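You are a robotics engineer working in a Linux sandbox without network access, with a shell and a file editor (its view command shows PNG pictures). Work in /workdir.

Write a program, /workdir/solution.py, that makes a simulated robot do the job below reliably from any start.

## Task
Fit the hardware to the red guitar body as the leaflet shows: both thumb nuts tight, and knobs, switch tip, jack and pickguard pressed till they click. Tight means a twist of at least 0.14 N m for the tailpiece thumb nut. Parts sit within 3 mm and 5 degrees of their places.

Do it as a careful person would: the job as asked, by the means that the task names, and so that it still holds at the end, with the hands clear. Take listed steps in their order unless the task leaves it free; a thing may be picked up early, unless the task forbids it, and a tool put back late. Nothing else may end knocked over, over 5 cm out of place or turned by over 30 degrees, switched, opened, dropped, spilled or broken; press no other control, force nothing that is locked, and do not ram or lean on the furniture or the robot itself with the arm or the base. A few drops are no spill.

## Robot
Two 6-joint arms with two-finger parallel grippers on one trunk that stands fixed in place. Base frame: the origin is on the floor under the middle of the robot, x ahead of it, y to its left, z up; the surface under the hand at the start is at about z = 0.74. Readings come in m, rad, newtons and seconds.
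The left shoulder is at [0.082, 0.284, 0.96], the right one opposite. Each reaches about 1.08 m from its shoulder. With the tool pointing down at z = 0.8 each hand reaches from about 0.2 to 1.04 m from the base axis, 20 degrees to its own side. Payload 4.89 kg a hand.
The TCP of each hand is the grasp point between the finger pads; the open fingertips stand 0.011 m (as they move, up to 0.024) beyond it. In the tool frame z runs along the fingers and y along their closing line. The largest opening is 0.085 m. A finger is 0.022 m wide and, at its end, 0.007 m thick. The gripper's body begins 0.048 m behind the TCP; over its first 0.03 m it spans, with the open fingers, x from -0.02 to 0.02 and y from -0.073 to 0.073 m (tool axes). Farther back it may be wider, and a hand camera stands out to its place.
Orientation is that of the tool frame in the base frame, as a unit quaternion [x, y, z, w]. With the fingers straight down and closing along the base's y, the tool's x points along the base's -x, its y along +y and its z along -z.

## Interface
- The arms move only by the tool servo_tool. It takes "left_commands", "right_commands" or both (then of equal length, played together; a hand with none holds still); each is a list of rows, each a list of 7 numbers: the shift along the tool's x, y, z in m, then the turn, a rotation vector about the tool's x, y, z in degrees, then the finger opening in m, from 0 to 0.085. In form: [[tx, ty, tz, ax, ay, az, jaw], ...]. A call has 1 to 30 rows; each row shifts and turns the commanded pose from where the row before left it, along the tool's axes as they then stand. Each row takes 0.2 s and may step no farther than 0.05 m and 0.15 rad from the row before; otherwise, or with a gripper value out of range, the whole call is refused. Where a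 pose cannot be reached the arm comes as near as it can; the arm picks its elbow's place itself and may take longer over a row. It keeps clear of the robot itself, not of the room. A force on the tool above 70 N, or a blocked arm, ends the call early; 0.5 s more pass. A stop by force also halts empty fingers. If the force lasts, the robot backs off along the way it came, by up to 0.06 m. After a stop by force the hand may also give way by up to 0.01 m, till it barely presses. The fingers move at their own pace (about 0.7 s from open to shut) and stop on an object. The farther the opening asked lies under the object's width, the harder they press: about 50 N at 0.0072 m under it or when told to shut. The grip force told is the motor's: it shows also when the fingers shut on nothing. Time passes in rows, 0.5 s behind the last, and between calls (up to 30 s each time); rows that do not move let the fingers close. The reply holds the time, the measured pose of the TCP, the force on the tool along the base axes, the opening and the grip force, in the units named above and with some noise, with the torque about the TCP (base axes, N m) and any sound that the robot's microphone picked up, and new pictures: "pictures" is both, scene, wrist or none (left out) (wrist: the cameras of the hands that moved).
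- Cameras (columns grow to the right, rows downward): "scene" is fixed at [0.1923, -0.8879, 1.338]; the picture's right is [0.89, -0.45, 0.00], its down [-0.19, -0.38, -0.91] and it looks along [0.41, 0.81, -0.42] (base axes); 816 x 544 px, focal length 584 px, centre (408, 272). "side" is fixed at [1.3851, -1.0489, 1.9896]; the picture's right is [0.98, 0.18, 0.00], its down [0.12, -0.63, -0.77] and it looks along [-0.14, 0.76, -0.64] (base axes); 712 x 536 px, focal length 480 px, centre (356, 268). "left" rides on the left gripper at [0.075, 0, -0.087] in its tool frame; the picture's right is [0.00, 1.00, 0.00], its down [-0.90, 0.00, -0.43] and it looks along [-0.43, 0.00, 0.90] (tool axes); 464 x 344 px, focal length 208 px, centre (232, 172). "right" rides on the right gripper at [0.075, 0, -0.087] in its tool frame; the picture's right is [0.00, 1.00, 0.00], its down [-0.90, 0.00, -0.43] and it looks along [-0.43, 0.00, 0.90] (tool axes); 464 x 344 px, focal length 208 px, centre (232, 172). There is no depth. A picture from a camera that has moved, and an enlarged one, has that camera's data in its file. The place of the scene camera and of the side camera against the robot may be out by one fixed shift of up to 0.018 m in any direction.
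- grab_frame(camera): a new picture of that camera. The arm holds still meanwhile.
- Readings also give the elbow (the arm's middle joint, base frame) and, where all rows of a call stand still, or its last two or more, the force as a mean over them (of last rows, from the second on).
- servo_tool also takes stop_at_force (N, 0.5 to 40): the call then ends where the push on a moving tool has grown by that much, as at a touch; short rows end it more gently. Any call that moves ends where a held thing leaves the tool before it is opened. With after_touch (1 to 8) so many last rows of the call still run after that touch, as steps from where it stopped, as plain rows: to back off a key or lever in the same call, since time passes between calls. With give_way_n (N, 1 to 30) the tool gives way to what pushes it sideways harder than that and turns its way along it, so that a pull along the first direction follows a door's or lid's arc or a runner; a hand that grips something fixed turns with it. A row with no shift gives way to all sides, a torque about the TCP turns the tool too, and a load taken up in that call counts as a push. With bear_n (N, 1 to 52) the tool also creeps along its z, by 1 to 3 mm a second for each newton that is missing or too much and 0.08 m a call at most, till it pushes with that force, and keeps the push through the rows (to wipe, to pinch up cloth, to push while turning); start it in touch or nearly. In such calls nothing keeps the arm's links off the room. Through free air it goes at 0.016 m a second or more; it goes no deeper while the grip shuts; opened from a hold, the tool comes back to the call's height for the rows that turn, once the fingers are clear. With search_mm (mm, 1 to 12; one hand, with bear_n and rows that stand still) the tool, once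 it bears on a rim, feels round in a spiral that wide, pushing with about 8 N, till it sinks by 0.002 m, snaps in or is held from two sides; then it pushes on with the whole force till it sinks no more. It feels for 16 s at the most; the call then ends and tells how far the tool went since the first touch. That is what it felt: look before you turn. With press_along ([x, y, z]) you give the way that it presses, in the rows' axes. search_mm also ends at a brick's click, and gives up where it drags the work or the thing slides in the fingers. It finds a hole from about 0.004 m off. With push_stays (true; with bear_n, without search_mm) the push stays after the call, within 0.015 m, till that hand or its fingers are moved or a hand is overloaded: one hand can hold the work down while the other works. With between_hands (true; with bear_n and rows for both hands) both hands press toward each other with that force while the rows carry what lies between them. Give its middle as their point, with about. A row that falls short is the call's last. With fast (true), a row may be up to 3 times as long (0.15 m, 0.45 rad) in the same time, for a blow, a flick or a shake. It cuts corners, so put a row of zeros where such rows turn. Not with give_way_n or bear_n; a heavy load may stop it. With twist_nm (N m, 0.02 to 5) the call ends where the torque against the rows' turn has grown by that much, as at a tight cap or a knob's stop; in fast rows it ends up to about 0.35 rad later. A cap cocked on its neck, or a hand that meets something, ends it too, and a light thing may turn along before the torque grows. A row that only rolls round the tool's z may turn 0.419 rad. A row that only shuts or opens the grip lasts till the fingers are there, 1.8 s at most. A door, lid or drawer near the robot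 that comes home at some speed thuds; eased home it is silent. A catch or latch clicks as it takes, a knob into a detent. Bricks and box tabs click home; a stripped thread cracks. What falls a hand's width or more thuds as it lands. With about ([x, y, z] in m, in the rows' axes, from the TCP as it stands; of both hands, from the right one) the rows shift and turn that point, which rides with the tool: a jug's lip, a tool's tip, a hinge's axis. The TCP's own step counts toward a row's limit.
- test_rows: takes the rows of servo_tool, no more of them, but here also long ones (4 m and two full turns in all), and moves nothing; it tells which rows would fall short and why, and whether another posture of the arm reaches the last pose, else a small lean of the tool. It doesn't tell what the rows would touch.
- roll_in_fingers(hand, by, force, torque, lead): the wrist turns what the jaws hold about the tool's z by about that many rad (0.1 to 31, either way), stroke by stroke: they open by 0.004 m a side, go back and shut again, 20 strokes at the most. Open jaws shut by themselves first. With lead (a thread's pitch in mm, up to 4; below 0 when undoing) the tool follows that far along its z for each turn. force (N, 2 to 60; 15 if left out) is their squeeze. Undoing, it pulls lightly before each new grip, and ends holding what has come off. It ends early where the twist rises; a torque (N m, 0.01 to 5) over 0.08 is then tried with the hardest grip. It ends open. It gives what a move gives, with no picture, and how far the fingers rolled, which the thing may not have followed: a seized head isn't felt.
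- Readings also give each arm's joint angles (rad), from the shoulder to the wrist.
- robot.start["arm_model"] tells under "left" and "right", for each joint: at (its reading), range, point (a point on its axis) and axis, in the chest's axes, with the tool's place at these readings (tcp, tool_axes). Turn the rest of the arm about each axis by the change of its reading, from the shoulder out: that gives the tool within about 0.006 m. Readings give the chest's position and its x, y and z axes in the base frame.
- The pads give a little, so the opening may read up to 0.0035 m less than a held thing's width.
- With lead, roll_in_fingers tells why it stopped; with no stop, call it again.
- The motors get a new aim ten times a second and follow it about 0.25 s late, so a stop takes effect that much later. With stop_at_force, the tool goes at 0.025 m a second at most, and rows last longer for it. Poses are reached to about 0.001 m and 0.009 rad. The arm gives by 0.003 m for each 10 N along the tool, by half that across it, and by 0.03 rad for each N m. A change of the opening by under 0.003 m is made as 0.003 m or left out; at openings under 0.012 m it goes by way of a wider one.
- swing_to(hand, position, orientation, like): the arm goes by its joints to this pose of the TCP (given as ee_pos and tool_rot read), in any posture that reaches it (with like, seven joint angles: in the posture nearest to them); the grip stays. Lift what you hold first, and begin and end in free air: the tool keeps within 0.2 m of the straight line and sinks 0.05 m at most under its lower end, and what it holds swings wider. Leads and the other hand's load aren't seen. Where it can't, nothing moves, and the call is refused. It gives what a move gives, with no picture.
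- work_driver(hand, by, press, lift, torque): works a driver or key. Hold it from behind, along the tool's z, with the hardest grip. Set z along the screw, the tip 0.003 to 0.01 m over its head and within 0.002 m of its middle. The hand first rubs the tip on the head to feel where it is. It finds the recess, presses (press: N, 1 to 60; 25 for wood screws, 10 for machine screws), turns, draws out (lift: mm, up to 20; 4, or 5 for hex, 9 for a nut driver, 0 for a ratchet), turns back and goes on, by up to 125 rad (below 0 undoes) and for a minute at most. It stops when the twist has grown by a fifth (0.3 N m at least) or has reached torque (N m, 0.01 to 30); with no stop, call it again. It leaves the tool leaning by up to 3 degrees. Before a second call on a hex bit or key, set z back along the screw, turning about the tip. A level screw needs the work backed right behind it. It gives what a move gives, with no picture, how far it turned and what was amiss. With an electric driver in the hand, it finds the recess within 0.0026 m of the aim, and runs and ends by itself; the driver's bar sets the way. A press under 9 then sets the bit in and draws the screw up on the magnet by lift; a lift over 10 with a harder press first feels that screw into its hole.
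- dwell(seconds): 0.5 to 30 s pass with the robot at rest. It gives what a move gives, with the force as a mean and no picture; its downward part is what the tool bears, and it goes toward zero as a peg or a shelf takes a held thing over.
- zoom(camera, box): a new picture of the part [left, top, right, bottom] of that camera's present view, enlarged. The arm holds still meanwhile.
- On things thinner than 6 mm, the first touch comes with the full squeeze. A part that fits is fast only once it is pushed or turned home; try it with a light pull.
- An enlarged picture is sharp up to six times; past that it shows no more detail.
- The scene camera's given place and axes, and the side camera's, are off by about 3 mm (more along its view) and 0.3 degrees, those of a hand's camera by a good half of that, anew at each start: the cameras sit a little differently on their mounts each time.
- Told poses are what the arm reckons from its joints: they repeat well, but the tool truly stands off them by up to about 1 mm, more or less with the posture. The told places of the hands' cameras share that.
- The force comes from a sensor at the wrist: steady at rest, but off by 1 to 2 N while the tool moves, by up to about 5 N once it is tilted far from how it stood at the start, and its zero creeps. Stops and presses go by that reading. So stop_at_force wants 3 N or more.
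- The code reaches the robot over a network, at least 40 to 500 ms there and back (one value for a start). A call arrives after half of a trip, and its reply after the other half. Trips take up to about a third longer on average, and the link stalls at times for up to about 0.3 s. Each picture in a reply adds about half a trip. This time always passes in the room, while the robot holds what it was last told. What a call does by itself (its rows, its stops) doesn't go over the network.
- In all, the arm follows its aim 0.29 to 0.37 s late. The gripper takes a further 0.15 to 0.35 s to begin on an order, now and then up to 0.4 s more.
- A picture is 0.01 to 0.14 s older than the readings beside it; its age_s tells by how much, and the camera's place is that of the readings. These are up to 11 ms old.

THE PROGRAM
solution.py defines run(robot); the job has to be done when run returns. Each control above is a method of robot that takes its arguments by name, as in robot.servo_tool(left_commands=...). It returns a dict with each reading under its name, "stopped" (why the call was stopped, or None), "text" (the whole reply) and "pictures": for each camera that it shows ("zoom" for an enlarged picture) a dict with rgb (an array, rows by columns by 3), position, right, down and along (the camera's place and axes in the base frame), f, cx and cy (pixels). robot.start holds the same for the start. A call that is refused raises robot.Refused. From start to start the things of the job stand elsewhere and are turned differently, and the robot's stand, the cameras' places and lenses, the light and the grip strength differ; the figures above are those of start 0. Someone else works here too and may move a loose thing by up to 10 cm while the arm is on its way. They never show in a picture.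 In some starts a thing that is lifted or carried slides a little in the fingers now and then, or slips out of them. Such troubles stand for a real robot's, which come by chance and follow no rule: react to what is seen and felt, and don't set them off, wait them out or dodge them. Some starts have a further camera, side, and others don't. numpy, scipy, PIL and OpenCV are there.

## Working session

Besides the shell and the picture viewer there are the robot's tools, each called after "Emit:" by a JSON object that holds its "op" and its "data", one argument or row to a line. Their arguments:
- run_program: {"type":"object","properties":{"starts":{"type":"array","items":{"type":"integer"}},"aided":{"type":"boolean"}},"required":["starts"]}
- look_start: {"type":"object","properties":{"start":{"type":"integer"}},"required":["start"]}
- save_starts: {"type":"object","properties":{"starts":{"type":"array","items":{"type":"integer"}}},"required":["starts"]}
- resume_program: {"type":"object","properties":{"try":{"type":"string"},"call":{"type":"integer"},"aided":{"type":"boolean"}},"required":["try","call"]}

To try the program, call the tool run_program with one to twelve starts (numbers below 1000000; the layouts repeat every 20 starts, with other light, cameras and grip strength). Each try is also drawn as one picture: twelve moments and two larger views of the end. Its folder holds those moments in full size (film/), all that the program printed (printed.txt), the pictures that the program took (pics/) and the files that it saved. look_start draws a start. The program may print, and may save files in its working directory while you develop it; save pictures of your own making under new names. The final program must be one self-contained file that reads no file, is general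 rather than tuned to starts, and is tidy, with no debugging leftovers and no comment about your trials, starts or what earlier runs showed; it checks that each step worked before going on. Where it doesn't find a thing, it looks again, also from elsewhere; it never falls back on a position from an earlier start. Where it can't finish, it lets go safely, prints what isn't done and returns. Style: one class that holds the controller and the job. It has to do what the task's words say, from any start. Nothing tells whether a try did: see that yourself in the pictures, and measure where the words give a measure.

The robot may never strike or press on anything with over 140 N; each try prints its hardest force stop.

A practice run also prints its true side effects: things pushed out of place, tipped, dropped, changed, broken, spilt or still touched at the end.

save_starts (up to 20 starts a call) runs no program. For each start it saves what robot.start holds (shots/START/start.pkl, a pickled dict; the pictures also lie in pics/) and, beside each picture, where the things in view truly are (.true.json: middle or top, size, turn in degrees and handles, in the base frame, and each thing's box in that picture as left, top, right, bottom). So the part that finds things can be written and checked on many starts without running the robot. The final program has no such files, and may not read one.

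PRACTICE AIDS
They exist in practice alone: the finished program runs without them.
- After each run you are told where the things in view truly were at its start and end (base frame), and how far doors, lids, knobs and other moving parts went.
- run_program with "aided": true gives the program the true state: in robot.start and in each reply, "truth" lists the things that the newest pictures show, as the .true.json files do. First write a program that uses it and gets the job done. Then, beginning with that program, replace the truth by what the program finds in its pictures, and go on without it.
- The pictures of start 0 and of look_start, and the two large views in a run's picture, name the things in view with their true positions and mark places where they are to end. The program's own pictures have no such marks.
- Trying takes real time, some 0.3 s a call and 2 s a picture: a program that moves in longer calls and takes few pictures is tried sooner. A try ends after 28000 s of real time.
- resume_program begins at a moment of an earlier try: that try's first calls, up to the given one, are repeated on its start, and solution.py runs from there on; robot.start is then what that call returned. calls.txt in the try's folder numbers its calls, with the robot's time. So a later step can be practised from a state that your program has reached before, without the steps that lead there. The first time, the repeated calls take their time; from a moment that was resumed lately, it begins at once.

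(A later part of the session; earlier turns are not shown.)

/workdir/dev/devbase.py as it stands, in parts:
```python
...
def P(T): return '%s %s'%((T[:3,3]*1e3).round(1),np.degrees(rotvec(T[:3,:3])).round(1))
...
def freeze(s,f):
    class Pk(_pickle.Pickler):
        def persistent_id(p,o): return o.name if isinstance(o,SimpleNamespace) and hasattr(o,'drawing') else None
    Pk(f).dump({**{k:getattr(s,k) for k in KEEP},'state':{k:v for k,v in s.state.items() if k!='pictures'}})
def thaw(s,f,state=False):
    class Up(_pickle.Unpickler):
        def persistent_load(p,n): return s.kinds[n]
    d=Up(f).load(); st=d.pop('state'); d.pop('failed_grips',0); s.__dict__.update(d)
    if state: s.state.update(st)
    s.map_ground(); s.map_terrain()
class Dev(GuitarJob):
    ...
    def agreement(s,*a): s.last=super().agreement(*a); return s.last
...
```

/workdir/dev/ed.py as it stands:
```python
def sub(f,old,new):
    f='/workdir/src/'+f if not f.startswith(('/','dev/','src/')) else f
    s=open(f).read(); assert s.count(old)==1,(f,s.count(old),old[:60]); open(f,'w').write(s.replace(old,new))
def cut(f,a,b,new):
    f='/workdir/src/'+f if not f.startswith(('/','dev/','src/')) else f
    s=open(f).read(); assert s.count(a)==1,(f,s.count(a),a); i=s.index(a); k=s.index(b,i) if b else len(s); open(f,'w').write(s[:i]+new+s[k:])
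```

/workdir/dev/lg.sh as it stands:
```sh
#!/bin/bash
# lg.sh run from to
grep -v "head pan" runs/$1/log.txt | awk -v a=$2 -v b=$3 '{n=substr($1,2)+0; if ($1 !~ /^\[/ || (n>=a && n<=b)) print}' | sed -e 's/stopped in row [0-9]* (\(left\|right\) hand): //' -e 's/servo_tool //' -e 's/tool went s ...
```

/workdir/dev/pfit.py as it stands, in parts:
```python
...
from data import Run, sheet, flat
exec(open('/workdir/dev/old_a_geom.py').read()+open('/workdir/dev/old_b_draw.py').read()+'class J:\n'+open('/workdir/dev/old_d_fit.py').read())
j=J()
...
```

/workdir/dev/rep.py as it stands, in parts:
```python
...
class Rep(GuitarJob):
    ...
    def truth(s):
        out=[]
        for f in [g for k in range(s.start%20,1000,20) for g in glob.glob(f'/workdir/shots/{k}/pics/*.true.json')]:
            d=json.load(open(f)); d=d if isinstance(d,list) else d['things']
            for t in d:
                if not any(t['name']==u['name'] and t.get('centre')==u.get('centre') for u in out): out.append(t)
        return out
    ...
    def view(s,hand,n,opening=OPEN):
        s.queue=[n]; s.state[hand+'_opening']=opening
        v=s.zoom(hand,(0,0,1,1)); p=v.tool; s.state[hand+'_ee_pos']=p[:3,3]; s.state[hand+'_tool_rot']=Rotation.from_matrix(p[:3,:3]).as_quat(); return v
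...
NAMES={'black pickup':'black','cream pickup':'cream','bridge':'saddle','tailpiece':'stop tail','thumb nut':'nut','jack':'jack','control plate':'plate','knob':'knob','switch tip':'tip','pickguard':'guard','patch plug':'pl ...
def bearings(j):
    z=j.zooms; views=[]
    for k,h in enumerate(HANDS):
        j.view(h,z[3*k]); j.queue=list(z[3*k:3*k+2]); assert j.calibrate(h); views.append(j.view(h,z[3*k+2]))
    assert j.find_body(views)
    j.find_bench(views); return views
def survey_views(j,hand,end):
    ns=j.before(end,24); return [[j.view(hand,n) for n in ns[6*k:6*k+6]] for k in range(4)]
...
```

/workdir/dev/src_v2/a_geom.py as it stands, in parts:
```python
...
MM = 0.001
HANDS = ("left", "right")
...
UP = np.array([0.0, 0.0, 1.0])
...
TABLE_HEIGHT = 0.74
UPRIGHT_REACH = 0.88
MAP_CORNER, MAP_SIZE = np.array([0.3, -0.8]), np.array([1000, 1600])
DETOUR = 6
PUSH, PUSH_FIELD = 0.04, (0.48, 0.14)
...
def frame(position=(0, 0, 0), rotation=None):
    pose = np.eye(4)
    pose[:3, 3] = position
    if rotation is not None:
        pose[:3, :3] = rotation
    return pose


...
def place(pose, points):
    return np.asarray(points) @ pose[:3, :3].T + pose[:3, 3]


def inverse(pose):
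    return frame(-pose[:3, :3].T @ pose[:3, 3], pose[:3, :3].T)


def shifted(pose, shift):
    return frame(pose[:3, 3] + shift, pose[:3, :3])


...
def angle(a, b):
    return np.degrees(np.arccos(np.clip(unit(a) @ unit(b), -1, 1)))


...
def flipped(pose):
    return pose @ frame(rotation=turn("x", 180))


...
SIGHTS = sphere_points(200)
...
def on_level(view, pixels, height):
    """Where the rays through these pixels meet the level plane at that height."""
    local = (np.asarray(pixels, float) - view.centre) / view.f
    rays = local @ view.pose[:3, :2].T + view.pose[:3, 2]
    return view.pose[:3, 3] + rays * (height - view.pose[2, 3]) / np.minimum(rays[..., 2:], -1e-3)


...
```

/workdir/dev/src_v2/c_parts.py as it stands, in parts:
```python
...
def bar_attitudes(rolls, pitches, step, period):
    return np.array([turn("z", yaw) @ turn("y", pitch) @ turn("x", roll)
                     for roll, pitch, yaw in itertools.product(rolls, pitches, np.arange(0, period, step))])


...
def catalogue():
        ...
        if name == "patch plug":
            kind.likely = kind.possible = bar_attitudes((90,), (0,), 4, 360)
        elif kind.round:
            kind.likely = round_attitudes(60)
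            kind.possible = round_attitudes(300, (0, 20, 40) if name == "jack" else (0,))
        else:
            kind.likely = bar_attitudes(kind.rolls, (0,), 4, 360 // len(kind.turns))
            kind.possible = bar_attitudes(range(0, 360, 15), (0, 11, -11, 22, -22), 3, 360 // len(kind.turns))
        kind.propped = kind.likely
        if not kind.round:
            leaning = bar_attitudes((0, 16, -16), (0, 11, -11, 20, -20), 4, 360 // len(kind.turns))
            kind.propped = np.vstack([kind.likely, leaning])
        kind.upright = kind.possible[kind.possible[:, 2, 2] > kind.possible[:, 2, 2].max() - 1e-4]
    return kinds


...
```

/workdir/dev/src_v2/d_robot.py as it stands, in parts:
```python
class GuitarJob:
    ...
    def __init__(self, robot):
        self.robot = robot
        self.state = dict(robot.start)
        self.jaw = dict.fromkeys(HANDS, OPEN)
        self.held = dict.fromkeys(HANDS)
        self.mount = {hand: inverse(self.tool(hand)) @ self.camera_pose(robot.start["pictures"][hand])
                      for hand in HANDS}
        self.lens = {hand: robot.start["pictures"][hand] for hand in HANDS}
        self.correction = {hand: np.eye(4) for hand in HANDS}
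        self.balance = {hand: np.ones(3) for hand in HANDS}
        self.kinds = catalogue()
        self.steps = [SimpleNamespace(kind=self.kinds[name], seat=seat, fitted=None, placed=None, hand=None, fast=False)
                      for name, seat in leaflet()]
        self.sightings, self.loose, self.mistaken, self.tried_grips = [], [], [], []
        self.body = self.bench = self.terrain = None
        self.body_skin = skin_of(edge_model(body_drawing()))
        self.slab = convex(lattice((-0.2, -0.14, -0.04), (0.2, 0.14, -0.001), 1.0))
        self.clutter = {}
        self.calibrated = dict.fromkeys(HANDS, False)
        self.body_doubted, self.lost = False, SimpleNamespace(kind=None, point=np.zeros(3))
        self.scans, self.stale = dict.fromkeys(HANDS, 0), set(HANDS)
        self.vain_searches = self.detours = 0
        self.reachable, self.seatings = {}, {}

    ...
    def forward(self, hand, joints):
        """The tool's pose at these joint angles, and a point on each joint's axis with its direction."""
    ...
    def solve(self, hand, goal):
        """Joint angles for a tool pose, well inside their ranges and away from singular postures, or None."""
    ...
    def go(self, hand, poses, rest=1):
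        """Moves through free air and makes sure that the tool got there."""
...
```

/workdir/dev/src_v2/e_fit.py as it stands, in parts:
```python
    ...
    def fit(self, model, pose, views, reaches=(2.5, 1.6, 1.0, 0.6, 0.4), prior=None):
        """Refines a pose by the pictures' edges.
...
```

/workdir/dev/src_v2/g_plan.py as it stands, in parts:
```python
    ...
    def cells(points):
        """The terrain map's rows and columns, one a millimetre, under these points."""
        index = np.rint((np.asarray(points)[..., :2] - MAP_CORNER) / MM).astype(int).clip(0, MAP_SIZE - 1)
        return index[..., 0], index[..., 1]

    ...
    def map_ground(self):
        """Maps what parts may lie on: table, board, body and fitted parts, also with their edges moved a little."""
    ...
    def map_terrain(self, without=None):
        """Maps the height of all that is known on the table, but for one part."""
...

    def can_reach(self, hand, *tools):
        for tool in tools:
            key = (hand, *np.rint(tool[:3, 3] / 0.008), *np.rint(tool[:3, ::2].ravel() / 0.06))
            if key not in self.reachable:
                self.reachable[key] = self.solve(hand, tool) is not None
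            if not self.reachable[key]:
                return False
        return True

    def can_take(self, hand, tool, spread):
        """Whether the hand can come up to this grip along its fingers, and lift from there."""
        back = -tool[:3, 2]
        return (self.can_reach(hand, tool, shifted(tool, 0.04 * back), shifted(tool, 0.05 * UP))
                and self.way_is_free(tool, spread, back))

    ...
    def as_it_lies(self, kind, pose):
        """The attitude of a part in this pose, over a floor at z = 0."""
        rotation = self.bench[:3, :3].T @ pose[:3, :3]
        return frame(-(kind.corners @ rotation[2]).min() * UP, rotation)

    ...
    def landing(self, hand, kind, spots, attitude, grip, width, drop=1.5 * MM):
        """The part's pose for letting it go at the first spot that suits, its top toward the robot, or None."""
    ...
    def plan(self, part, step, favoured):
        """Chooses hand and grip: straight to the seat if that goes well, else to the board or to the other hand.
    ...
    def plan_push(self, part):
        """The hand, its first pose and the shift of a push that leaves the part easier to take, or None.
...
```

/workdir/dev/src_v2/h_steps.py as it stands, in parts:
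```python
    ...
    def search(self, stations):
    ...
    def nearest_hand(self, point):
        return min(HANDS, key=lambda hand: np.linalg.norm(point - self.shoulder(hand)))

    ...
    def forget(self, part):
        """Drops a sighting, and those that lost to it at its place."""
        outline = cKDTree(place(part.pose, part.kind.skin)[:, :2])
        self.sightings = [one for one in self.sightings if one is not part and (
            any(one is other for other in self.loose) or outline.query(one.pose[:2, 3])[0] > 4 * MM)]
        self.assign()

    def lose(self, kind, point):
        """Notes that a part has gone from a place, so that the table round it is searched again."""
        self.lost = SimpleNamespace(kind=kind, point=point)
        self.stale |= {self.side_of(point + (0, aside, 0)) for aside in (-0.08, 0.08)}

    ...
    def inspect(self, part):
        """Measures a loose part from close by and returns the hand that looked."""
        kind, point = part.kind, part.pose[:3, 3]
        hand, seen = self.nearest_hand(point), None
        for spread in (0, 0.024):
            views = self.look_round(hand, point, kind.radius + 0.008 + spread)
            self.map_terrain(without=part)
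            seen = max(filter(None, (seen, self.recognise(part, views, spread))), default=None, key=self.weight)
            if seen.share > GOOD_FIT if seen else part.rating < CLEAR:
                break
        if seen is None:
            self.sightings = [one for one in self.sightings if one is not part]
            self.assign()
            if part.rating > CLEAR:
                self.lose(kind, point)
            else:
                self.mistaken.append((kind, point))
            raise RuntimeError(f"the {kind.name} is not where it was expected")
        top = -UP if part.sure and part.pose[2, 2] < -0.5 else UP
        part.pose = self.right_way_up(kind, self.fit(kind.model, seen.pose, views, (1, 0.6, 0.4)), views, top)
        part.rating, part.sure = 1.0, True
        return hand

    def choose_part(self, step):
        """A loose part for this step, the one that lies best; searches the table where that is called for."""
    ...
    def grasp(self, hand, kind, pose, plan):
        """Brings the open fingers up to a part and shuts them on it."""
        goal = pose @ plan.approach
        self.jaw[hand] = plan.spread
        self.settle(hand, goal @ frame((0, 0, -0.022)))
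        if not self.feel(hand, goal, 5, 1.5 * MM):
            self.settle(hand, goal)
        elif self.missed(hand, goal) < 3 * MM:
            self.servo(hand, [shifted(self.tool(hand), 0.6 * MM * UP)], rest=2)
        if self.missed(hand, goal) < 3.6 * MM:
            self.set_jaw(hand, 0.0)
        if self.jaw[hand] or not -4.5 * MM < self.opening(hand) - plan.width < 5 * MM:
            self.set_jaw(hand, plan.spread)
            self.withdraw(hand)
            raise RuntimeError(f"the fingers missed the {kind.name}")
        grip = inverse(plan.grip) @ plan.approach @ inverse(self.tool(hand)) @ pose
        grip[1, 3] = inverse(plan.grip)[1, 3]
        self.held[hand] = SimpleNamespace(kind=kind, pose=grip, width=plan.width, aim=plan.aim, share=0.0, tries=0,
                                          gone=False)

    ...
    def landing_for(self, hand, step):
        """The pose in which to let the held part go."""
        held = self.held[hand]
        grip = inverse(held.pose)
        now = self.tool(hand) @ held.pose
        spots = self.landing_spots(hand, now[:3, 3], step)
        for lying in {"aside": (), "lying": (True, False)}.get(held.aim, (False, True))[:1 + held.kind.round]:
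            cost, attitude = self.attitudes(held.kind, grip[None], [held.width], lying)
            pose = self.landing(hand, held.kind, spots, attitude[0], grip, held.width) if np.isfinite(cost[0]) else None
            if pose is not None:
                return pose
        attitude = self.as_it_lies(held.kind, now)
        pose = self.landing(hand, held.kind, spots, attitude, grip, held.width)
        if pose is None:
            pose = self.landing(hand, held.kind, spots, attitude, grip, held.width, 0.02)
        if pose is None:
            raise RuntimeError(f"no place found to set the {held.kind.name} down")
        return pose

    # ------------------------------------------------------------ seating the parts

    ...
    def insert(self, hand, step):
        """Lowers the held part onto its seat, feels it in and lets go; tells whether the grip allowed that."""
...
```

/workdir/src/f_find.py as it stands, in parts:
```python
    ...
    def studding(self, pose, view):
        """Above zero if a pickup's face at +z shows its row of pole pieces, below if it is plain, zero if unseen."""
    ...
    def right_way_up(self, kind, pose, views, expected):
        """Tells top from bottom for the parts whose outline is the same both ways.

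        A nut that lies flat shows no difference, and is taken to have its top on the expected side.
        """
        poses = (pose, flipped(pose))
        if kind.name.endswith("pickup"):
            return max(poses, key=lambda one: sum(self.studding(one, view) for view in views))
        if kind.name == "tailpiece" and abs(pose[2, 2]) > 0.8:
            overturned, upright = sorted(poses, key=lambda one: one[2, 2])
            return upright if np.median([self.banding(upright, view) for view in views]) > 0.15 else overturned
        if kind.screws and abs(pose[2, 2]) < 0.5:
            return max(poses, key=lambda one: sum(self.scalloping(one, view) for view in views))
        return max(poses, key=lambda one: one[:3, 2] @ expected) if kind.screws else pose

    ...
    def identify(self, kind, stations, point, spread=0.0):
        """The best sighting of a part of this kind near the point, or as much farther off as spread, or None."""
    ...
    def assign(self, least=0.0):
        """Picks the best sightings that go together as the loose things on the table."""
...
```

```bash
cd /workdir && cat /tmp/pa.txt | tail -12; cat > /tmp/r441c.py <<'EOF'
exec(open('/workdir/dev/rep.py').read())
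np.set_printoptions(precision=3,suppress=True,linewidth=200)
j=Rep('037_start441')
a=j.view('right',143).tool; b=j.view('right',148).tool
mid=frame((a[:3,3]+b[:3,3])/2,a[:3,:3])
for d in (0,0.02,0.04,0.05,0.09):
    t=mid@frame((0,0,d)); q=j.solve('right',t); 
    if q is None: print(d,None); continue
    print(d,t[:3,3],q,j.forward('right',q)[1][3:].ravel())
j=Rep('028_start223')
for n in (815,827,1144):
    for h in HANDS:
        t=j.view(h,n).tool; q=j.solve(h,t)
        if q is not None: print(n,h,t[:3,3],j.forward(h,q)[1][3:].ravel())
EOF
OMP_NUM_THREADS=1 python3 /tmp/r441c.py; bash dev/lg.sh 028_start223 812 830 | cut -c1-200 | head -40;  bash dev/lg.sh 028_start223 1136 1152 | cut -c1-200 | head -30
```

```text
036_start422 cream 114 t0 share 0.63 up 1.00 top [1.7 1.8 2.4] flip [0. 0. 0.]
036_start422 black 69 t0 share 0.84 up 1.00 top [2.4 1.9 2.3] flip [0. 0. 0.]
037_start441 cream 114 t0 share 0.69 up 1.00 top [1.7 2.  2.6] flip [0. 0. 0.]
037_start441 black 69 t0 share 0.80 up 1.00 top [2.7 1.4 2.3] flip [0. 0. 0.]
037_start441 black 69 t0 share 0.80 up 1.00 top [2.7 1.4 2.3] flip [0. 0. 0.]
037_start431 cream 114 t0 share 0.73 up 1.00 top [2.3 2.1 2.4] flip [0. 0. 0.]
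037_start431 black 69 t9 share 0.78 up 0.99 top [2.1 0.9 1.4] flip [0. 0. 0.]
030_start417 cream 150 t0 share 0.70 up 1.00 top [2.2 2.  2.3] flip [0. 0. 0.]
030_start417 black 69 t20 share 0.69 up 0.93 top [2.  2.4 1.6] flip [0. 0. 0.]
0 [0.775 0.211 0.856] [0.35  1.272 0.    0.862 2.849 0.491 2.359] [ 0.439 -0.274  1.085  0.75  -0.161  0.876  0.707 -0.041  0.876  0.777  0.078  0.906]
0.02 [0.775 0.23  0.848] [0.372 1.318 0.    0.787 2.849 0.505 2.392] [ 0.441 -0.264  1.066  0.755 -0.142  0.867  0.709 -0.023  0.867  0.776  0.097  0.899]
0.04 [0.775 0.248 0.841] [0.393 1.368 0.    0.703 2.843 0.52  2.424] [ 0.442 -0.254  1.046  0.76  -0.123  0.858  0.711 -0.005  0.858  0.776  0.116  0.892]
0.05 [0.775 0.258 0.838] [0.403 1.394 0.    0.657 2.836 0.527 2.438] [ 0.442 -0.25   1.034  0.762 -0.113  0.853  0.712  0.004  0.853  0.776  0.125  0.888]
0.09 [0.774 0.295 0.823] [0.444 1.528 0.    0.414 2.773 0.556 2.493] [ 0.44  -0.232  0.978  0.77  -0.075  0.836  0.716  0.04   0.836  0.776  0.162  0.874]
815 right [ 0.818 -0.363  0.792] [ 0.402 -0.514  1.194  0.531 -0.553  0.826  0.567 -0.431  0.826  0.703 -0.413  0.86 ]
827 right [ 0.852 -0.348  0.809] [ 0.404 -0.498  1.196  0.571 -0.539  0.844  0.601 -0.415  0.844  0.737 -0.396  0.878]
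1144 left [ 0.731 -0.329  0.856] [ 0.423  0.211  1.032  0.735  0.037  0.871  0.673 -0.074  0.871  0.73  -0.197  0.91 ]
1144 right [ 0.73  -0.328  0.855] [ 0.374 -0.329  1.231  0.679 -0.248  0.998  0.647 -0.126  0.998  0.729 -0.196  0.908]
[815 1626s]   last look 0.84
[821 1638s]   > the right forearm leant on something, up to 25 N
[822 1640s]   > the right forearm leant on something, up to 23 N
[823 1642s]   > the right forearm leant on something, up to 10 N
[827 1648s]   held 0.76 SLID [-2.1 -0.1  0.3] [-0.7  0.7  0.4] w 11.0
[1140 2221s]     let go F [ 0.7 -1.7  2. ] w 69.9 sprang [ 0.   0.  -0.1]
[1144 2228s]   held 0.71 SLID [1.1 1.  0.7] [0.5 0.6 0.5] w 41.0
[1152 2249s]   held 0.89  [0.  0.2 0.3] [-0.3 -0.  -0.4] w 41.0
```

```bash
cd /workdir && grep -H -i -E "leant|lean on|rammed|struck|bump" runs/*/log.txt runs/*/printed.txt 2>/dev/null | cut -c1-170 | head -50; echo; cat runs/*/log.txt | grep -E '^\[[0-9]+ [0-9]+s\] +> ' | sed -E 's/^\[[0-9]+ [0-9]+s\] +> //; s/[0-9]+(\.[0-9]+)?/N/g' | cut -c1-140 | sort | uniq -c | sort -rn | head -40; cat dev/devbase.py
```

```text
runs/028_start223/log.txt:[821 1638s]   > servo_tool the right forearm leant on something, up to 25 N
runs/028_start223/log.txt:[822 1640s]   > servo_tool the right forearm leant on something, up to 23 N
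runs/028_start223/log.txt:[823 1642s]   > servo_tool the right forearm leant on something, up to 10 N

    579 servo_tool head pan, tilt: [-N, N]
    246 roll_in_fingers fingers rolled: N | strokes: N
    162 servo_tool head pan, tilt: [N, N]
    149 servo_tool heard: snap
     75 roll_in_fingers fingers rolled: N | strokes: N | stopped: the twist at the wrist rose to the torque asked for
     60 servo_tool stops so far: N, the hardest at N N
     15 servo_tool the right tool went since the first touch: [N, N, -N] | heard: snap | stopped in row N (right hand): it sank and bears again, or 
     14 servo_tool the right tool went since the first touch: [N, -N, -N] | heard: snap | stopped in row N (right hand): it sank and bears again, or
     14 servo_tool stopped in row N (right hand): the held thing left the tool
     13 servo_tool stopped in row N (left hand): the held thing left the tool
     12 servo_tool the right tool went since the first touch: [-N, -N, -N] | stopped in row N (right hand): it sank and bears again, or is held from
     11 servo_tool the right tool went since the first touch: [-N, N, -N] | stopped in row N (right hand): it sank and bears again, or is held from 
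     11 servo_tool the right tool went since the first touch: [-N, N, -N] | heard: snap | stopped in row N (right hand): it sank and bears again, or
      9 servo_tool the right tool went since the first touch: [-N, -N, -N] | heard: snap | stopped in row N (right hand): it sank and bears again, o
      9 servo_tool the left tool went since the first touch: [N, N, -N] | stopped in row N (left hand): it sank and bears again, or is held from two
      9 servo_tool head pan, tilt: [-N, N] | stopped in row N (left hand): the force on the tool changed by as much as was asked; the commanded pose
      8 servo_tool the right tool went since the first touch: [N, N, -N] | stopped in row N (right hand): it sank and bears again, or is held from t
      7 servo_tool | STOP stopped in row N (right hand): the force on the tool changed by as much as was asked; the commanded pose now lies on the r
      6 roll_in_fingers head pan, tilt: [-N, N] | fingers rolled: N | strokes: N
      4 servo_tool the right tool went since the first touch: [N, -N, -N] | stopped in row N (right hand): it sank and bears again, or is held from 
      4 roll_in_fingers fingers rolled: N | strokes: N | stopped: the jaws are shut, and hold nothing
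      4 grab_frame  taken
      3 servo_tool | STOP the right tool went since the first touch: [N, -N, -N] | heard: snap | stopped in row N (right hand): it sank and bears ag
      3 servo_tool | STOP stopped in row N (left hand): the force on the tool changed by as much as was asked; the commanded pose now lies on the ro
      3 servo_tool the right tool went since the first touch: [-N, -N, N] | stopped in row N (right hand): it sank and bears again, or is held from 
      3 servo_tool the right forearm leant on something, up to N N
      3 servo_tool the left tool went since the first touch: [-N, N, -N] | stopped in row N (left hand): it sank and bears again, or is held from tw
      3 servo_tool head pan, tilt: [N, N] | stopped in row N (left hand): the force on the tool changed by as much as was asked; the commanded pose 
      2 servo_tool | STOP the right tool went since the first touch: [N, -N, -N] | stopped in row N (right hand): it sank and bears again, or is hel
      2 servo_tool the left tool went since the first touch: [N, N, -N] | head pan, tilt: [-N, N]
      2 servo_tool stops so far: N, the hardest at N N | stopped in row N (right hand): the force on the tool changed by as much as was asked; the c
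      2 servo_tool head pan, tilt: [-N, N] | stopped in row N (right hand): the force on the tool changed by as much as was asked; the commanded pos
      2 roll_in_fingers head pan, tilt: [-N, N] | fingers rolled: N | strokes: N | stopped: the twist at the wrist rose to the torque asked for
      1 servo_tool | STOP the right tool went since the first touch: [N, N, -N] | heard: snap | stopped in row N (right hand): it sank and bears aga
      1 servo_tool | STOP the right tool went since the first touch: [-N, -N, -N] | heard: snap | stopped in row N (right hand): it sank and bears a
      1 servo_tool | STOP heard: thud | stopped in row N (left hand): the held thing left the tool; the commanded pose is now the measured one
      1 servo_tool the right tool went since the first touch: [N, N, -N] | head pan, tilt: [-N, N]
      1 servo_tool the right tool went since the first touch: [-N, N, N] | stopped in row N (right hand): it sank and bears again, or is held from t
      1 servo_tool the right tool went since the first touch: [-N, N, -N] | head pan, tilt: [-N, N]
      1 servo_tool the left tool went since the first touch: [N, N, -N] | heard: snap | stopped in row N (left hand): it sank and bears again, or is


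# ======================= development only
import time as _time, pickle as _pickle, traceback as _tb, resource as _res
np.set_printoptions(precision=1, suppress=True, linewidth=200)
NAMES={'black pickup':'black','cream pickup':'cream','bridge':'saddle','tailpiece':'stop tail','thumb nut':'nut','jack':'jack','control plate':'plate','knob':'knob','switch tip':'tip','pickguard':'guard','patch plug':'plug'}
def P(T): return '%s %s'%((T[:3,3]*1e3).round(1),np.degrees(rotvec(T[:3,:3])).round(1))
def overlay(job,name,view,model,pose,scale=1.5):
    im=cv2.resize(view.rgb,None,fx=scale,fy=scale,interpolation=cv2.INTER_CUBIC)
    if pose is not None:
      for u in project(view,place(pose,model.points[job.edges_in(view,model,pose)])): cv2.circle(im,(int((u[0]*scale-.5)*16),int((u[1]*scale-.5)*16)),10,(0,255,0),-1,cv2.LINE_AA,4)
    cv2.imwrite('o%04d_%s.jpg'%(job.calls,name.replace(' ','_')),im[...,::-1])
KEEP='balance jaw held mount lens correction steps sightings loose mistaken tried_grips body bench clutter calibrated body_doubted lost scans stale vain_searches calls'.split()
def freeze(s,f):
    class Pk(_pickle.Pickler):
        def persistent_id(p,o): return o.name if isinstance(o,SimpleNamespace) and hasattr(o,'drawing') else None
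    Pk(f).dump({**{k:getattr(s,k) for k in KEEP},'state':{k:v for k,v in s.state.items() if k!='pictures'}})
def thaw(s,f,state=False):
    class Up(_pickle.Unpickler):
        def persistent_load(p,n): return s.kinds[n]
    d=Up(f).load(); st=d.pop('state'); d.pop('failed_grips',0); s.__dict__.update(d)
    if state: s.state.update(st)
    s.map_ground(); s.map_terrain()
class Dev(GuitarJob):
    calls=0; goal=None; best=None
    def __init__(s,robot):
        s.logf=open('log.txt','w'); super().__init__(robot); _pickle.dump(dict(robot.start),open('start.pkl','wb'))
    def log(s,*a): print('[%d %.0fs]'%(s.calls,s.state['clock']),*a,file=s.logf,flush=True)
    def F(s,h): return 'F %s w %.1f'%(np.array(s.state[h+'_force']),s.opening(h)*1e3)
    def truth(s,kind,point):
        T=[t for t in s.state.get('truth',[]) if NAMES[kind.name] in t['name'] and 'size' in t]
        if not T: return ''
        t=min(T,key=lambda t:np.linalg.norm(t['centre']-point)); return '| truth d %s tilt %s'%((point-t['centre'])*1e3,t['tilt'])
    def call(s,control,**a):
        r=super().call(control,**a); s.calls+=1
        extra=[l for l in r['text'].split('\n') if l and not l.startswith(('left','right','clock','chest','pictures','stopped: None','head pan','stops so far'))]
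        txt=' | '.join(extra).replace('; the commanded pose is now the measured one','')
        if control!='zoom' and (extra or r['stopped']) and not (len(extra)==1 and 'changed by as much as was asked' in txt): s.log('  >',control,txt[:600])
        return r
    def report(s,t):
        s.log('TROUBLE',t)
        if type(t) is not RuntimeError: s.log('BUG',_tb.format_exc())
    def zoom(s,*a): s.last_view=super().zoom(*a); return s.last_view
    def look_round(s,*a): s.last_views=super().look_round(*a); return s.last_views
    def agreement(s,*a): s.last=super().agreement(*a); return s.last
    def best_fit(s,model,seeds,views,*a): s.best=(*super().best_fit(model,seeds,views,*a),views); return s.best[:2]
    def identify(s,*a): s.seen=super().identify(*a); return s.seen
    def note_insert(s,h,what):
        if s.goal is not None: s.log('   ',what,(s.tool(h)[:3,3]-s.goal[:3,3])*1e3,s.F(h))
    def line_up(s,h,step):
        seat=super().line_up(h,step)
        if seat is not None: s.goal=seat@inverse(s.held[h].pose); s.note_insert(h,'over')
        return seat
    def reach_down(s,*a):
        s.goal=super().reach_down(*a); return s.goal
    def feel(s,h,*a):
        r=super().feel(h,*a); s.note_insert(h,'felt'); return r
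    def bear_down(s,h,f,**o):
        super().bear_down(h,f,**o); s.note_insert(h,'searched' if o else 'pressed')
    def let_go(s,h):
        s.ease_off(h); a=s.tool(h); F=s.F(h); s.set_jaw(h,max(s.held[h].width,s.opening(h))+6*MM); s.log('    let go',F,'sprang',(s.tool(h)-a)[:3,3]*1e3); s.held[h]=None; s.withdraw(h)
    def screw_down(s,h):
        r=super().screw_down(h); s.note_insert(h,'screwed'); return r
    def advance(s,step):
        s.goal=None
        with open('snap%04d.pkl'%s.calls,'wb') as f: freeze(s,f)
        return super().advance(step)
    def calibrate(s,h):
        r=super().calibrate(h); s.log('calibrate',h,r,P(s.correction[h])); return r
    def find_large(s,kind,*a):
        r=super().find_large(kind,*a); s.log(kind.name,'%.2f'%r[0],P(r[1]),[(150/b).round() for b in s.balance.values()]); return r
    def survey(s):
        t=_time.process_time(); h=sorted(s.stale); super().survey()
        s.log('SURVEY',h,'%.0fs'%(_time.process_time()-t),'; '.join('%s %s t%.0f %.2f/%.2f'%(p.kind.name,(p.pose[:3,3]*1e3).round(),angle(p.pose[:3,2],UP),p.share,p.rating) for p in s.loose if p.kind.grips and s.side_of(p.pose[:3,3]) in h),'| plugs',sum(not p.kind.grips for p in s.loose),'| missing',[k.name for k in s.kinds.values() if k.grips and s.missing(k)])
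        s.map_terrain(); cv2.imwrite('o%04d_map.png'%s.calls,(np.clip((s.terrain.near[0:900,150:1450]-0.738)/0.06,0,1)*255).astype(np.uint8))
    def inspect(s,part):
        s.seen=s.last_views=None; was=part.pose
        try: return super().inspect(part)
        finally:
            if s.last_views:
                one=s.seen; p=part.pose if part.pose is not was else None
                if p is not None: s.log('inspect',part.kind.name,(p[:3,3]*1e3),'tilt %.1f'%angle(p[:3,2],UP),'share %.2f rating %.2f'%(one.share,one.rating) if one else '',s.truth(part.kind,p[:3,3]))
                else: s.log('inspect',part.kind.name,part.pose[:3,3]*1e3,'NONE','%.2f %.2f'%(one.share,one.rating) if one else '',s.truth(part.kind,part.pose[:3,3]))
                overlay(s,'insp_'+part.kind.name,s.last_views[1],part.kind.model,p)
    def measure_offered(s,g,plan):
        s.best=None; held=s.held[g]; was=s.tool(g)@held.pose
        try: return super().measure_offered(g,plan)
        finally:
            if s.best:
                sh,pose,views=s.best; s.log('  offered %.2f'%sh,P(inverse(was)@pose),'at',pose[:3,3]*1e3,'taker in hand',P(inverse(plan.grip)),'leans %.0f %.0f'%tuple(angle(s.tool(h)[:3,2],-UP) for h in HANDS)); overlay(s,'offer_'+held.kind.name,views[2],held.kind.model,pose)
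    def plan(s,part,step,h=None):
        t=_time.process_time(); p=super().plan(part,step,h)
        if p is None: s.log('plan NONE'); return p
        T=part.pose@p.approach
        s.log('plan',p.aim,p.hand,'cost %.1f lean %.0f grip lean %.0f width %.1f spread %.1f'%(p.cost,angle(T[:3,2],-UP),angle(p.grip[:3,2],-UP),p.width*1e3,p.spread*1e3),'in hand',P(inverse(p.grip)),'t %.0f'%(_time.process_time()-t)); return p
    def plan_push(s,part):
        r=super().plan_push(part)
        if r: s.log('PUSH',r[0],'lean %.0f'%angle(r[1][:3,2],-UP),r[1][:3,3]*1e3,r[2]*1e3)
        else: s.log('PUSH NONE')
        return r
    def set_jaw(s,h,o):
        super().set_jaw(h,o); s.shut=s.opening(h) if o==0 else getattr(s,'shut',0)
    def grasp(s,h,kind,pose,plan):
        s.shut=-1e-3
        s.log('  last look %.2f'%s.last[0]); s.goal=None
        try: super().grasp(h,kind,pose,plan)
        except RuntimeError: s.log('  missed',s.F(h),'shut at %.1f'%(s.shut*1e3)); raise
    def pick(s,part,plan):
        s.last_view=None
        try: super().pick(part,plan)
        except RuntimeError:
            if s.last_view: s.log('last look %.2f'%s.last[0],s.F(plan.hand)); overlay(s,'last_'+part.kind.name,s.last_view,part.kind.model,part.pose)
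            raise
    def measure_held(s,h):
        old=s.held[h].pose; r=super().measure_held(h); held=s.held[h]; d=(held.pose[:3,3]-old[:3,3])*1e3
        s.log('  held %.2f'%held.share,'SLID' if r else '',d,np.degrees(rotvec(held.pose[:3,:3]@old[:3,:3].T)),'w %.1f'%(s.opening(h)*1e3))
        if held.width>THIN: overlay(s,'held_'+held.kind.name,s.last_view,held.kind.model,held.pose)
        return r
    def refit_body(s,views,without=None):
        b=s.body
        try: super().refit_body(views,without)
        finally: s.log('  body %.2f'%s.best[0],P(inverse(b)@s.body))
    def set_down(s,h,step):
        s.goal=None; super().set_down(h,step); p=s.sightings[-1]; s.log('set down',p.pose[:3,3]*1e3,'tilt %.0f'%angle(p.pose[:3,2],UP),'lean %.0f'%angle(s.tool(h)[:3,2],-UP))
    def fit_on_seat(s,kind,seat,views):
        r=super().fit_on_seat(kind,seat,views); s.exam=(*r,views); return r
    def examine(s,step):
        r=super().examine(step); sh,pose,views=s.exam; a,u,l=s.offsets(step,inverse(s.body)@pose)
        s.log('EXAM',step.kind.name,'ok' if r is not None else 'NONE','share %.2f aside %.1f above %.1f lean %.1f'%(sh,a*1e3,u*1e3,l),'fast' if step.fast else '',s.truth(step.kind,pose[:3,3])); overlay(s,'exam_'+step.kind.name,views[1],step.kind.model,pose); return r
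    def is_there(s,step,views):
        r=super().is_there(step,views); s.log('REVIEW',step.kind.name,'%.2f'%s.exam[0],np.array(s.offsets(step,inverse(s.body)@s.exam[1]))*[1e3,1e3,1],'' if r else 'REOPENED'); return r
def drive(j,work):
    try: work()
    except Exception as e:
        j.log(_tb.format_exc()); print('END',repr(e)[:200])
    print('fitted',sum(s.fitted is not None for s in j.steps),'cpu %.0f'%_time.process_time(),'MB',_res.getrusage(0).ru_maxrss//1000)
def resumed(robot,run,snap):
    """the job of an earlier try, at one of its snapshots"""
    class Proxy:
        def __getattr__(p,n): return getattr(robot,n)
    r=Proxy(); d='/workdir/runs/'+run; r.start=_pickle.load(open(d+'/start.pkl','rb'))
    j=Dev(r); thaw(j,open(d+'/snap%04d.pkl'%snap,'rb'),True); j.state.update({k:v for k,v in robot.start.items() if k!='pictures'}); return j
```

```bash
cd /workdir && python3 - <<'EOF'
import sys; sys.path.insert(0,'/workdir/dev')
from ed import *
sub('a_geom.py','''UPRIGHT_REACH = 0.88
''','''UPRIGHT_REACH = 0.88
WRIST_RADIUS = 0.07
''')
cut('g_plan.py','    def can_reach(self','    def can_take(self','''    def wrist_at(self, hand, tool):
        """Points along the wrist's first joint, in the tool's axes, or None if the arm can't reach that pose."""
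        key = (hand, *np.rint(tool[:3, 3] / 0.008), *np.rint(tool[:3, ::2].ravel() / 0.06))
        if key not in self.wrists:
            joints = self.solve(hand, tool)
            self.wrists[key] = None
            if joints is not None:
                self.wrists[key] = place(inverse(tool), np.linspace(*self.forward(hand, joints)[1][4:6], 3))
        return self.wrists[key]

    def can_reach(self, hand, *tools):
        """Whether the arm reaches all these poses with its wrist clear of what lies under it."""
        for tool in tools:
            wrist = self.wrist_at(hand, tool)
            if wrist is None:
                return False
            underside = place(tool, wrist)[:, None] + WRIST_RADIUS * SIGHTS[len(SIGHTS) // 2:]
            if (underside[..., 2] < self.terrain.far[self.cells(underside)]).any():
                return False
        return True

''')
sub('d_robot.py','self.reachable, self.seatings = {}, {}','self.wrists, self.seatings = {}, {}')
sub('h_steps.py','''        part.pose = self.right_way_up(kind, self.fit(kind.model, seen.pose, views, (1, 0.6, 0.4)), views, top)
''','''        pose = self.right_way_up(kind, self.fit(kind.model, seen.pose, views, (1, 0.6, 0.4)), views, top)
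        part.pose = self.fit(kind.model, pose, views, (1.6, 1, 0.6, 0.4)) if kind.name.endswith("pickup") else pose
''')
sub('h_steps.py','''SimpleNamespace(kind=kind, pose=grip, width=plan.width, aim=plan.aim, share=0.0, tries=0,
                                          gone=False)''','''SimpleNamespace(kind=kind, pose=grip, width=plan.width, aim=plan.aim, share=0.0, tries=0,
                                          gone=False, taken_at=pose)''')
cut('h_steps.py','        attitude = self.as_it_lies(held.kind, now)','    # ------------------------------------------------------------ seating','''        for drop, model in itertools.product((1.5 * MM, 0.02), (held.taken_at, now)):
            pose = self.landing(hand, held.kind, spots, self.as_it_lies(held.kind, model), grip, held.width, drop)
            if pose is not None:
                return pose
        raise RuntimeError(f"no place found to set the {held.kind.name} down")

''')
sub('h_steps.py','drop, model in','drop, pattern in'); sub('h_steps.py','as_it_lies(held.kind, model)','as_it_lies(held.kind, pattern)')
sub('h_steps.py','''        """The pose in which to let the held part go."""''','''        """The pose in which to let the held part go: as planned, else as it was taken, else as it is now."""''')
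sub('c_parts.py','''        kind.propped = kind.likely
''','''        if name.endswith("pickup"):
            on_end = bar_attitudes((0,), (90,), 4, 360)
            kind.likely, kind.possible = np.vstack([kind.likely, on_end]), np.vstack([kind.possible, on_end])
        kind.propped = kind.likely
''')
sub('f_find.py','''"""Tells top from bottom for the parts whose outline is the same both ways.''','''"""Tells top from bottom for the parts whose outline is much the same both ways.''')
EOF
grep -n "reachable" src/* dev/devbase.py dev/x*.py dev/y*.py
cat > /tmp/r441.py <<'EOF'
exec(open('/workdir/dev/rep.py').read())
def insp(j,part,views):
    j.look_round=lambda *a: views
    j.inspect(part); print('  inspected',P(part.pose),'axes up',part.pose[2,:3].round(2),'share %.2f'%j.agreement(part.kind.model,part.pose,views)[0])
def show(j,part,step):
    t=time.process_time(); p=j.plan(part,step,'left')
    print('  plan',None if p is None else (p.aim,p.hand,round(p.cost,1),round(angle((part.pose@p.approach)[:3,2],-UP))),'%.0fs'%(time.process_time()-t))
j=Rep('037_start441'); bearings(j)
j.search({'left':survey_views(j,'left',37),'right':survey_views(j,'right',66)})
k=j.kinds['cream pickup']; step=j.steps[1]
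j.steps[0].fitted=j.steps[0].seat; j.forget([p for p in j.loose if p.kind.name=='black pickup'][0]); j.map_ground()
part=[p for p in j.loose if p.kind is k][0]; print('survey',P(part.pose),part.pose[2,2])
insp(j,part,[j.view('left',n) for n in (114,116,118)]); show(j,part,step)
j.forget(part); j.lose(k,part.pose[:3,3])
j.search({'left':survey_views(j,'left',254)})
for s in j.sightings:
    if s.kind is k: print('later survey',P(s.pose),s.pose[2,:3].round(2),'%.2f %.2f'%(s.share,s.rating),any(s is o for o in j.loose))
part=[p for p in j.loose if p.kind is k][0]
insp(j,part,[j.view('left',n) for n in (194,196,198)]); show(j,part,step)
print([j.studding(q,j.view('left',n)) for q in (part.pose,flipped(part.pose)) for n in (194,196,198)])
j=Rep('036_start439'); bearings(j); k=j.kinds['cream pickup']; step=j.steps[1]
for ns in ((127,129,131),(206,208,210)):
    views=[j.view('left',n) for n in ns]
    p=on_level(views[0],np.array(views[0].rgb.shape[1::-1])/2,0.757)
    part=SimpleNamespace(kind=k,pose=frame(p),share=.7,rating=.5,sure=False); j.sightings=[part]; j.assign()
    j.map_terrain(without=part); s=j.identify(k,[[v] for v in views],p,0.024); part.pose=s.pose; print(ns,'identify',s.pose[2,2].round(2),s.share,s.rating)
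    insp(j,part,views); print('  ',[round(j.studding(q,v),1) for q in (part.pose,flipped(part.pose)) for v in views]); show(j,part,step)
EOF
OMP_NUM_THREADS=1 timeout 570 python3 /tmp/r441.py
```

```text
survey [772.  316.5 762.8] [-108.1 -142.3    1.7] -0.9995403163837406
  inspected [771.8 316.3 761.8] [ -0.5  -0.8 105.4] axes up [ 0. -0.  1.] share 0.69
  plan ('seat', 'left', np.float64(2.0), 1) 0s
later survey [778.3 349.6 792.7] [-46.4  81.1  46.2] [-1. -0. -0.] 0.67 0.22 True
later survey [524.2 529.9 757.5] [72.3 72.7 67. ] [-0.   1.  -0.1] 0.49 0.07 False
  inspected [778.5 349.6 792.2] [-46.6  80.9  46.5] axes up [-1. -0.  0.] share 0.64
  plan ('seat', 'left', np.float64(9.6), 60) 1s
[np.float64(1.9070047694210834), 0.0, 0.0, 0.0, 0.0, np.float64(-0.6083660184302566)]
(127, 129, 131) identify 1.0 0.7516845884558269 0.49520336251381597
  inspected [1009.5  325.9  753.2] [ -0.8  -0.5 105. ] axes up [-0. -0.  1.] share 0.75
   [np.float64(2.0), np.float64(2.3), np.float64(2.4), 0.0, 0.0, 0.0]
  plan ('seat', 'left', np.float64(5.9), 30) 1s
(206, 208, 210) identify -1.0 0.8814572283238172 0.2574987433007995
  inspected [818.1 306.4 763.1] [-141.2 -109.2    1.9] axes up [-0. -0. -1.] share 0.88
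   [0.0, 0.0, 0.0, np.float64(-0.7), np.float64(-0.7), np.float64(-0.7)]
  plan ('pass', 'left', np.float64(14.2), 15) 19s
```

```bash
cd /workdir && cat > dev/t_reg.py <<'EOF'
exec(open('/workdir/dev/rep.py').read())
def ends(j):
    z=j.zooms; return z[6+23], z[6+47]
def plans(j):
    out={}
    for n,step in enumerate(j.steps):
        j.stale.clear(); t=time.process_time(); txt=''
        try:
            part=j.choose_part(step); p=j.plan(part,step,j.nearest_hand(part.pose[:3,3]))
            for _ in range(3):
                if p is None:
                    r=j.plan_push(part)
                    if r is None: txt+='NOPUSH '; break
                    h,T,sh=r; txt+='PUSH '; part.pose=shifted(part.pose,0.9*sh); p=j.plan(part,step,h)
            txt+='NONE' if p is None else '%s %s c%.1f lean %.0f w%.0f'%(p.aim,p.hand,p.cost,angle((part.pose@p.approach)[:3,2],-UP),p.width*1e3)
            j.forget(part)
        except RuntimeError as e: txt+='!! %s'%e
        out[n]=(step.kind.name,txt,time.process_time()-t); step.fitted=step.seat; j.map_ground()
    return out
for run in sys.argv[1:]:
    j=Rep(run); f='/tmp/reg_%s.pkl'%run
    if not os.path.exists(f):
        bearings(j); a,b=ends(j); t=time.process_time(); j.search({h:survey_views(j,h,e) for h,e in zip(HANDS,(a,b))})
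        T=j.truth(); out=[]; used=set()
        for k in j.kinds.values():
            for u in T:
                if k.grips and NAMES[k.name] in u['name'] and 'size' in u:
                    m=[p for p in j.loose if p.kind is k and np.linalg.norm(p.pose[:3,3]-u['centre'])<0.006]
                    if m: used.add(id(m[0]))
                    else: out.append('MISS %s'%k.name)
        print(run,'survey %.0fs'%(time.process_time()-t),out,'FALSE',['%s %s %.2f/%.2f'%(p.kind.name,(p.pose[:3,3]*1e3).round(),p.share,p.rating) for p in j.loose if p.kind.grips and id(p) not in used],flush=True)
        j.calls=0; freeze(j,open(f,'wb'))
    res=[]
    for WRIST_RADIUS in (0.0,0.07):
        j=Rep(run); thaw(j,open(f,'rb')); res.append(plans(j))
    for n in res[0]:
        a,b=res[0][n],res[1][n]
        if a[1]!=b[1] or not b[1].startswith(('seat','upright')): print('   ',run,a[0],'|',a[1],'->',b[1],'%.0fs'%b[2],flush=True)
EOF
export OMP_NUM_THREADS=1
nohup python3 dev/t_reg.py 036_start420 037_start441 036_start422 036_start423 037_start444 036_start425 037_start446 028_start227 036_start428 028_start229 > /tmp/ra.txt 2>&1 &
nohup python3 dev/t_reg.py 023_start210 037_start431 037_start452 030_start413 023_start214 030_start415 037_start456 030_start417 030_start418 036_start439 > /tmp/rb.txt 2>&1 &
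sleep 570; cat /tmp/ra.txt /tmp/rb.txt
```

```text
036_start420 survey 88s [] FALSE []
    036_start420 knob | lying right c26.4 lean 43 w22 -> lying right c26.4 lean 43 w22 1s
037_start441 survey 80s [] FALSE []
    037_start441 cream pickup | pass left c14.1 lean 15 w34 -> pass left c14.1 lean 15 w34 30s
036_start422 survey 83s [] FALSE []
036_start423 survey 91s [] FALSE []
    036_start423 cream pickup | PUSH seat left c3.2 lean 0 w34 -> PUSH seat left c3.2 lean 0 w34 4s
023_start210 survey 89s [] FALSE []
    023_start210 pickguard | pass right c16.1 lean 35 w2 -> pass right c16.1 lean 35 w2 14s
037_start431 survey 95s [] FALSE []
037_start452 survey 88s [] FALSE []
    037_start452 switch tip | aside right c34.7 lean 12 w16 -> aside right c34.7 lean 12 w16 0s
    037_start452 pickguard | pass right c16.2 lean 35 w2 -> pass right c16.2 lean 35 w2 16s
```

```bash
cd /workdir; pgrep -af t_reg; cat /tmp/ra.txt /tmp/rb.txt; cmp solution.py dev/final_v2.py && echo "solution.py is still v2"; diff -r dev/src_v2 src | head -120
```

```text
036_start420 survey 88s [] FALSE []
    036_start420 knob | lying right c26.4 lean 43 w22 -> lying right c26.4 lean 43 w22 1s
037_start441 survey 80s [] FALSE []
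    037_start441 cream pickup | pass left c14.1 lean 15 w34 -> pass left c14.1 lean 15 w34 30s
036_start422 survey 83s [] FALSE []
036_start423 survey 91s [] FALSE []
    036_start423 cream pickup | PUSH seat left c3.2 lean 0 w34 -> PUSH seat left c3.2 lean 0 w34 4s
037_start444 survey 83s [] FALSE []
    037_start444 switch tip | aside right c33.7 lean 6 w16 -> aside right c33.7 lean 6 w16 0s
036_start425 survey 89s [] FALSE []
037_start446 survey 75s [] FALSE []
    037_start446 pickguard | pass right c16.3 lean 35 w2 -> pass right c16.3 lean 35 w2 13s
028_start227 survey 73s [] FALSE []
036_start428 survey 84s [] FALSE []
    036_start428 bridge | pass left c18.8 lean 17 w13 -> pass left c18.8 lean 17 w13 1s
    036_start428 thumb nut | lying left c23.6 lean 27 w21 -> lying left c23.6 lean 27 w21 1s
028_start229 survey 84s [] FALSE []
    028_start229 switch tip | upright right c18.5 lean 61 w12 -> upright right c18.9 lean 46 w12 0s
023_start210 survey 89s [] FALSE []
    023_start210 pickguard | pass right c16.1 lean 35 w2 -> pass right c16.1 lean 35 w2 14s
037_start431 survey 95s [] FALSE []
037_start452 survey 88s [] FALSE []
    037_start452 switch tip | aside right c34.7 lean 12 w16 -> aside right c34.7 lean 12 w16 0s
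    037_start452 pickguard | pass right c16.2 lean 35 w2 -> pass right c16.2 lean 35 w2 16s
030_start413 survey 110s [] FALSE []
    030_start413 tailpiece | pass left c14.2 lean 32 w18 -> pass left c14.2 lean 32 w18 10s
023_start214 survey 86s [] FALSE []
    023_start214 pickguard | pass right c18.1 lean 44 w2 -> pass right c18.1 lean 44 w2 12s
030_start415 survey 72s [] FALSE []
    030_start415 pickguard | pass right c17.5 lean 37 w2 -> pass right c17.5 lean 37 w2 9s
037_start456 survey 78s [] FALSE []
    037_start456 pickguard | pass right c15.0 lean 34 w2 -> pass right c15.0 lean 34 w2 10s
030_start417 survey 83s [] FALSE []
    030_start417 black pickup | pass left c17.3 lean 60 w34 -> pass left c17.3 lean 60 w34 4s
030_start418 survey 82s [] FALSE []
    030_start418 pickguard | pass right c20.3 lean 35 w2 -> pass right c20.3 lean 35 w2 9s
036_start439 survey 79s [] FALSE []
    036_start439 cream pickup | PUSH PUSH seat left c3.4 lean 0 w34 -> PUSH PUSH seat left c3.4 lean 0 w34 12s
    036_start439 switch tip | aside right c33.9 lean 9 w16 -> aside right c33.9 lean 9 w16 0s
solution.py is still v2
diff -r dev/src_v2/a_geom.py src/a_geom.py
31a32
> WRIST_RADIUS = 0.07
diff -r dev/src_v2/c_parts.py src/c_parts.py
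258a259,261
>         if name.endswith("pickup"):
>             on_end = bar_attitudes((0,), (90,), 4, 360)
>             kind.likely, kind.possible = np.vstack([kind.likely, on_end]), np.vstack([kind.possible, on_end])
diff -r dev/src_v2/d_robot.py src/d_robot.py
28c28
<         self.reachable, self.seatings = {}, {}
---
>         self.wrists, self.seatings = {}, {}
diff -r dev/src_v2/f_find.py src/f_find.py
151,152c151,152
<         """Above zero if a pickup's face at +z shows pole pieces, below zero if it shows plain, zero if it is unseen."""
<         if angle(place(inverse(pose), view.pose[:3, 3]) - (0, 0, 0.013), UP) > 78:
---
>         """Above zero if a pickup's face at +z shows its row of pole pieces, below if it is plain, zero if unseen."""
>         if angle(place(inverse(pose), view.pose[:3, 3]) - 13 * MM * UP, UP) > 78:
154,156c154,157
<         patch = lattice((-3.5, -3.5, 13), (3.5, 3.5, 13), 0.35)
<         shade = self.shade(view, place(pose, (patch + at_height([(x, 0) for x in STRINGS], 0)[:, None]) * MM))
<         return np.log(np.median(shade.std(axis=1)) / 0.05 + 1e-6)
---
>         patches = lattice((-3.5, -3.5, 13), (3.5, 3.5, 13), 0.35) + STRINGS[:, None, None] * (1, 0, 0)
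>         row, *beside = (np.median(self.shade(view, place(pose, (patches + (0, y, 0)) * MM)).std(axis=1)) + 0.005
>                         for y in (0, 9.5, -9.5))
>         return np.log(row / np.mean(beside) / 2)
159c160
<         """Tells top from bottom for the parts whose outline is the same both ways.
---
>         """Tells top from bottom for the parts whose outline is much the same both ways.
diff -r dev/src_v2/g_plan.py src/g_plan.py
76a77,86
>     def wrist_at(self, hand, tool):
>         """Points along the wrist's first joint, in the tool's axes, or None if the arm can't reach that pose."""
>         key = (hand, *np.rint(tool[:3, 3] / 0.008), *np.rint(tool[:3, ::2].ravel() / 0.06))
>         if key not in self.wrists:
>             joints = self.solve(hand, tool)
>             self.wrists[key] = None
>             if joints is not None:
>                 self.wrists[key] = place(inverse(tool), np.linspace(*self.forward(hand, joints)[1][4:6], 3))
>         return self.wrists[key]
> 
77a88
>         """Whether the arm reaches all these poses with its wrist clear of what lies under it."""
79,82c90,94
<             key = (hand, *np.rint(tool[:3, 3] / 0.008), *np.rint(tool[:3, ::2].ravel() / 0.06))
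<             if key not in self.reachable:
<                 self.reachable[key] = self.solve(hand, tool) is not None
<             if not self.reachable[key]:
---
>             wrist = self.wrist_at(hand, tool)
>             if wrist is None:
>                 return False
>             underside = place(tool, wrist)[:, None] + WRIST_RADIUS * SIGHTS[len(SIGHTS) // 2:]
>             if (underside[..., 2] < self.terrain.far[self.cells(underside)]).any():
diff -r dev/src_v2/h_steps.py src/h_steps.py
134c134,135
<         part.pose = self.right_way_up(kind, self.fit(kind.model, seen.pose, views, (1, 0.6, 0.4)), views, top)
---
>         pose = self.right_way_up(kind, self.fit(kind.model, seen.pose, views, (1, 0.6, 0.4)), views, top)
>         part.pose = self.fit(kind.model, pose, views, (1.6, 1, 0.6, 0.4)) if kind.name.endswith("pickup") else pose
253c254
<                                           gone=False)
---
>                                           gone=False, taken_at=pose)
398c399
<         """The pose in which to let the held part go."""
---
>         """The pose in which to let the held part go: as planned, else as it was taken, else as it is now."""
408,414c409,413
<         attitude = self.as_it_lies(held.kind, now)
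<         pose = self.landing(hand, held.kind, spots, attitude, grip, held.width)
<         if pose is None:
<             pose = self.landing(hand, held.kind, spots, attitude, grip, held.width, 0.02)
<         if pose is None:
<             raise RuntimeError(f"no place found to set the {held.kind.name} down")
<         return pose
---
>         for drop, pattern in itertools.product((1.5 * MM, 0.02), (held.taken_at, now)):
>             pose = self.landing(hand, held.kind, spots, self.as_it_lies(held.kind, pattern), grip, held.width, drop)
>             if pose is not None:
>                 return pose
>         raise RuntimeError(f"no place found to set the {held.kind.name} down")
```

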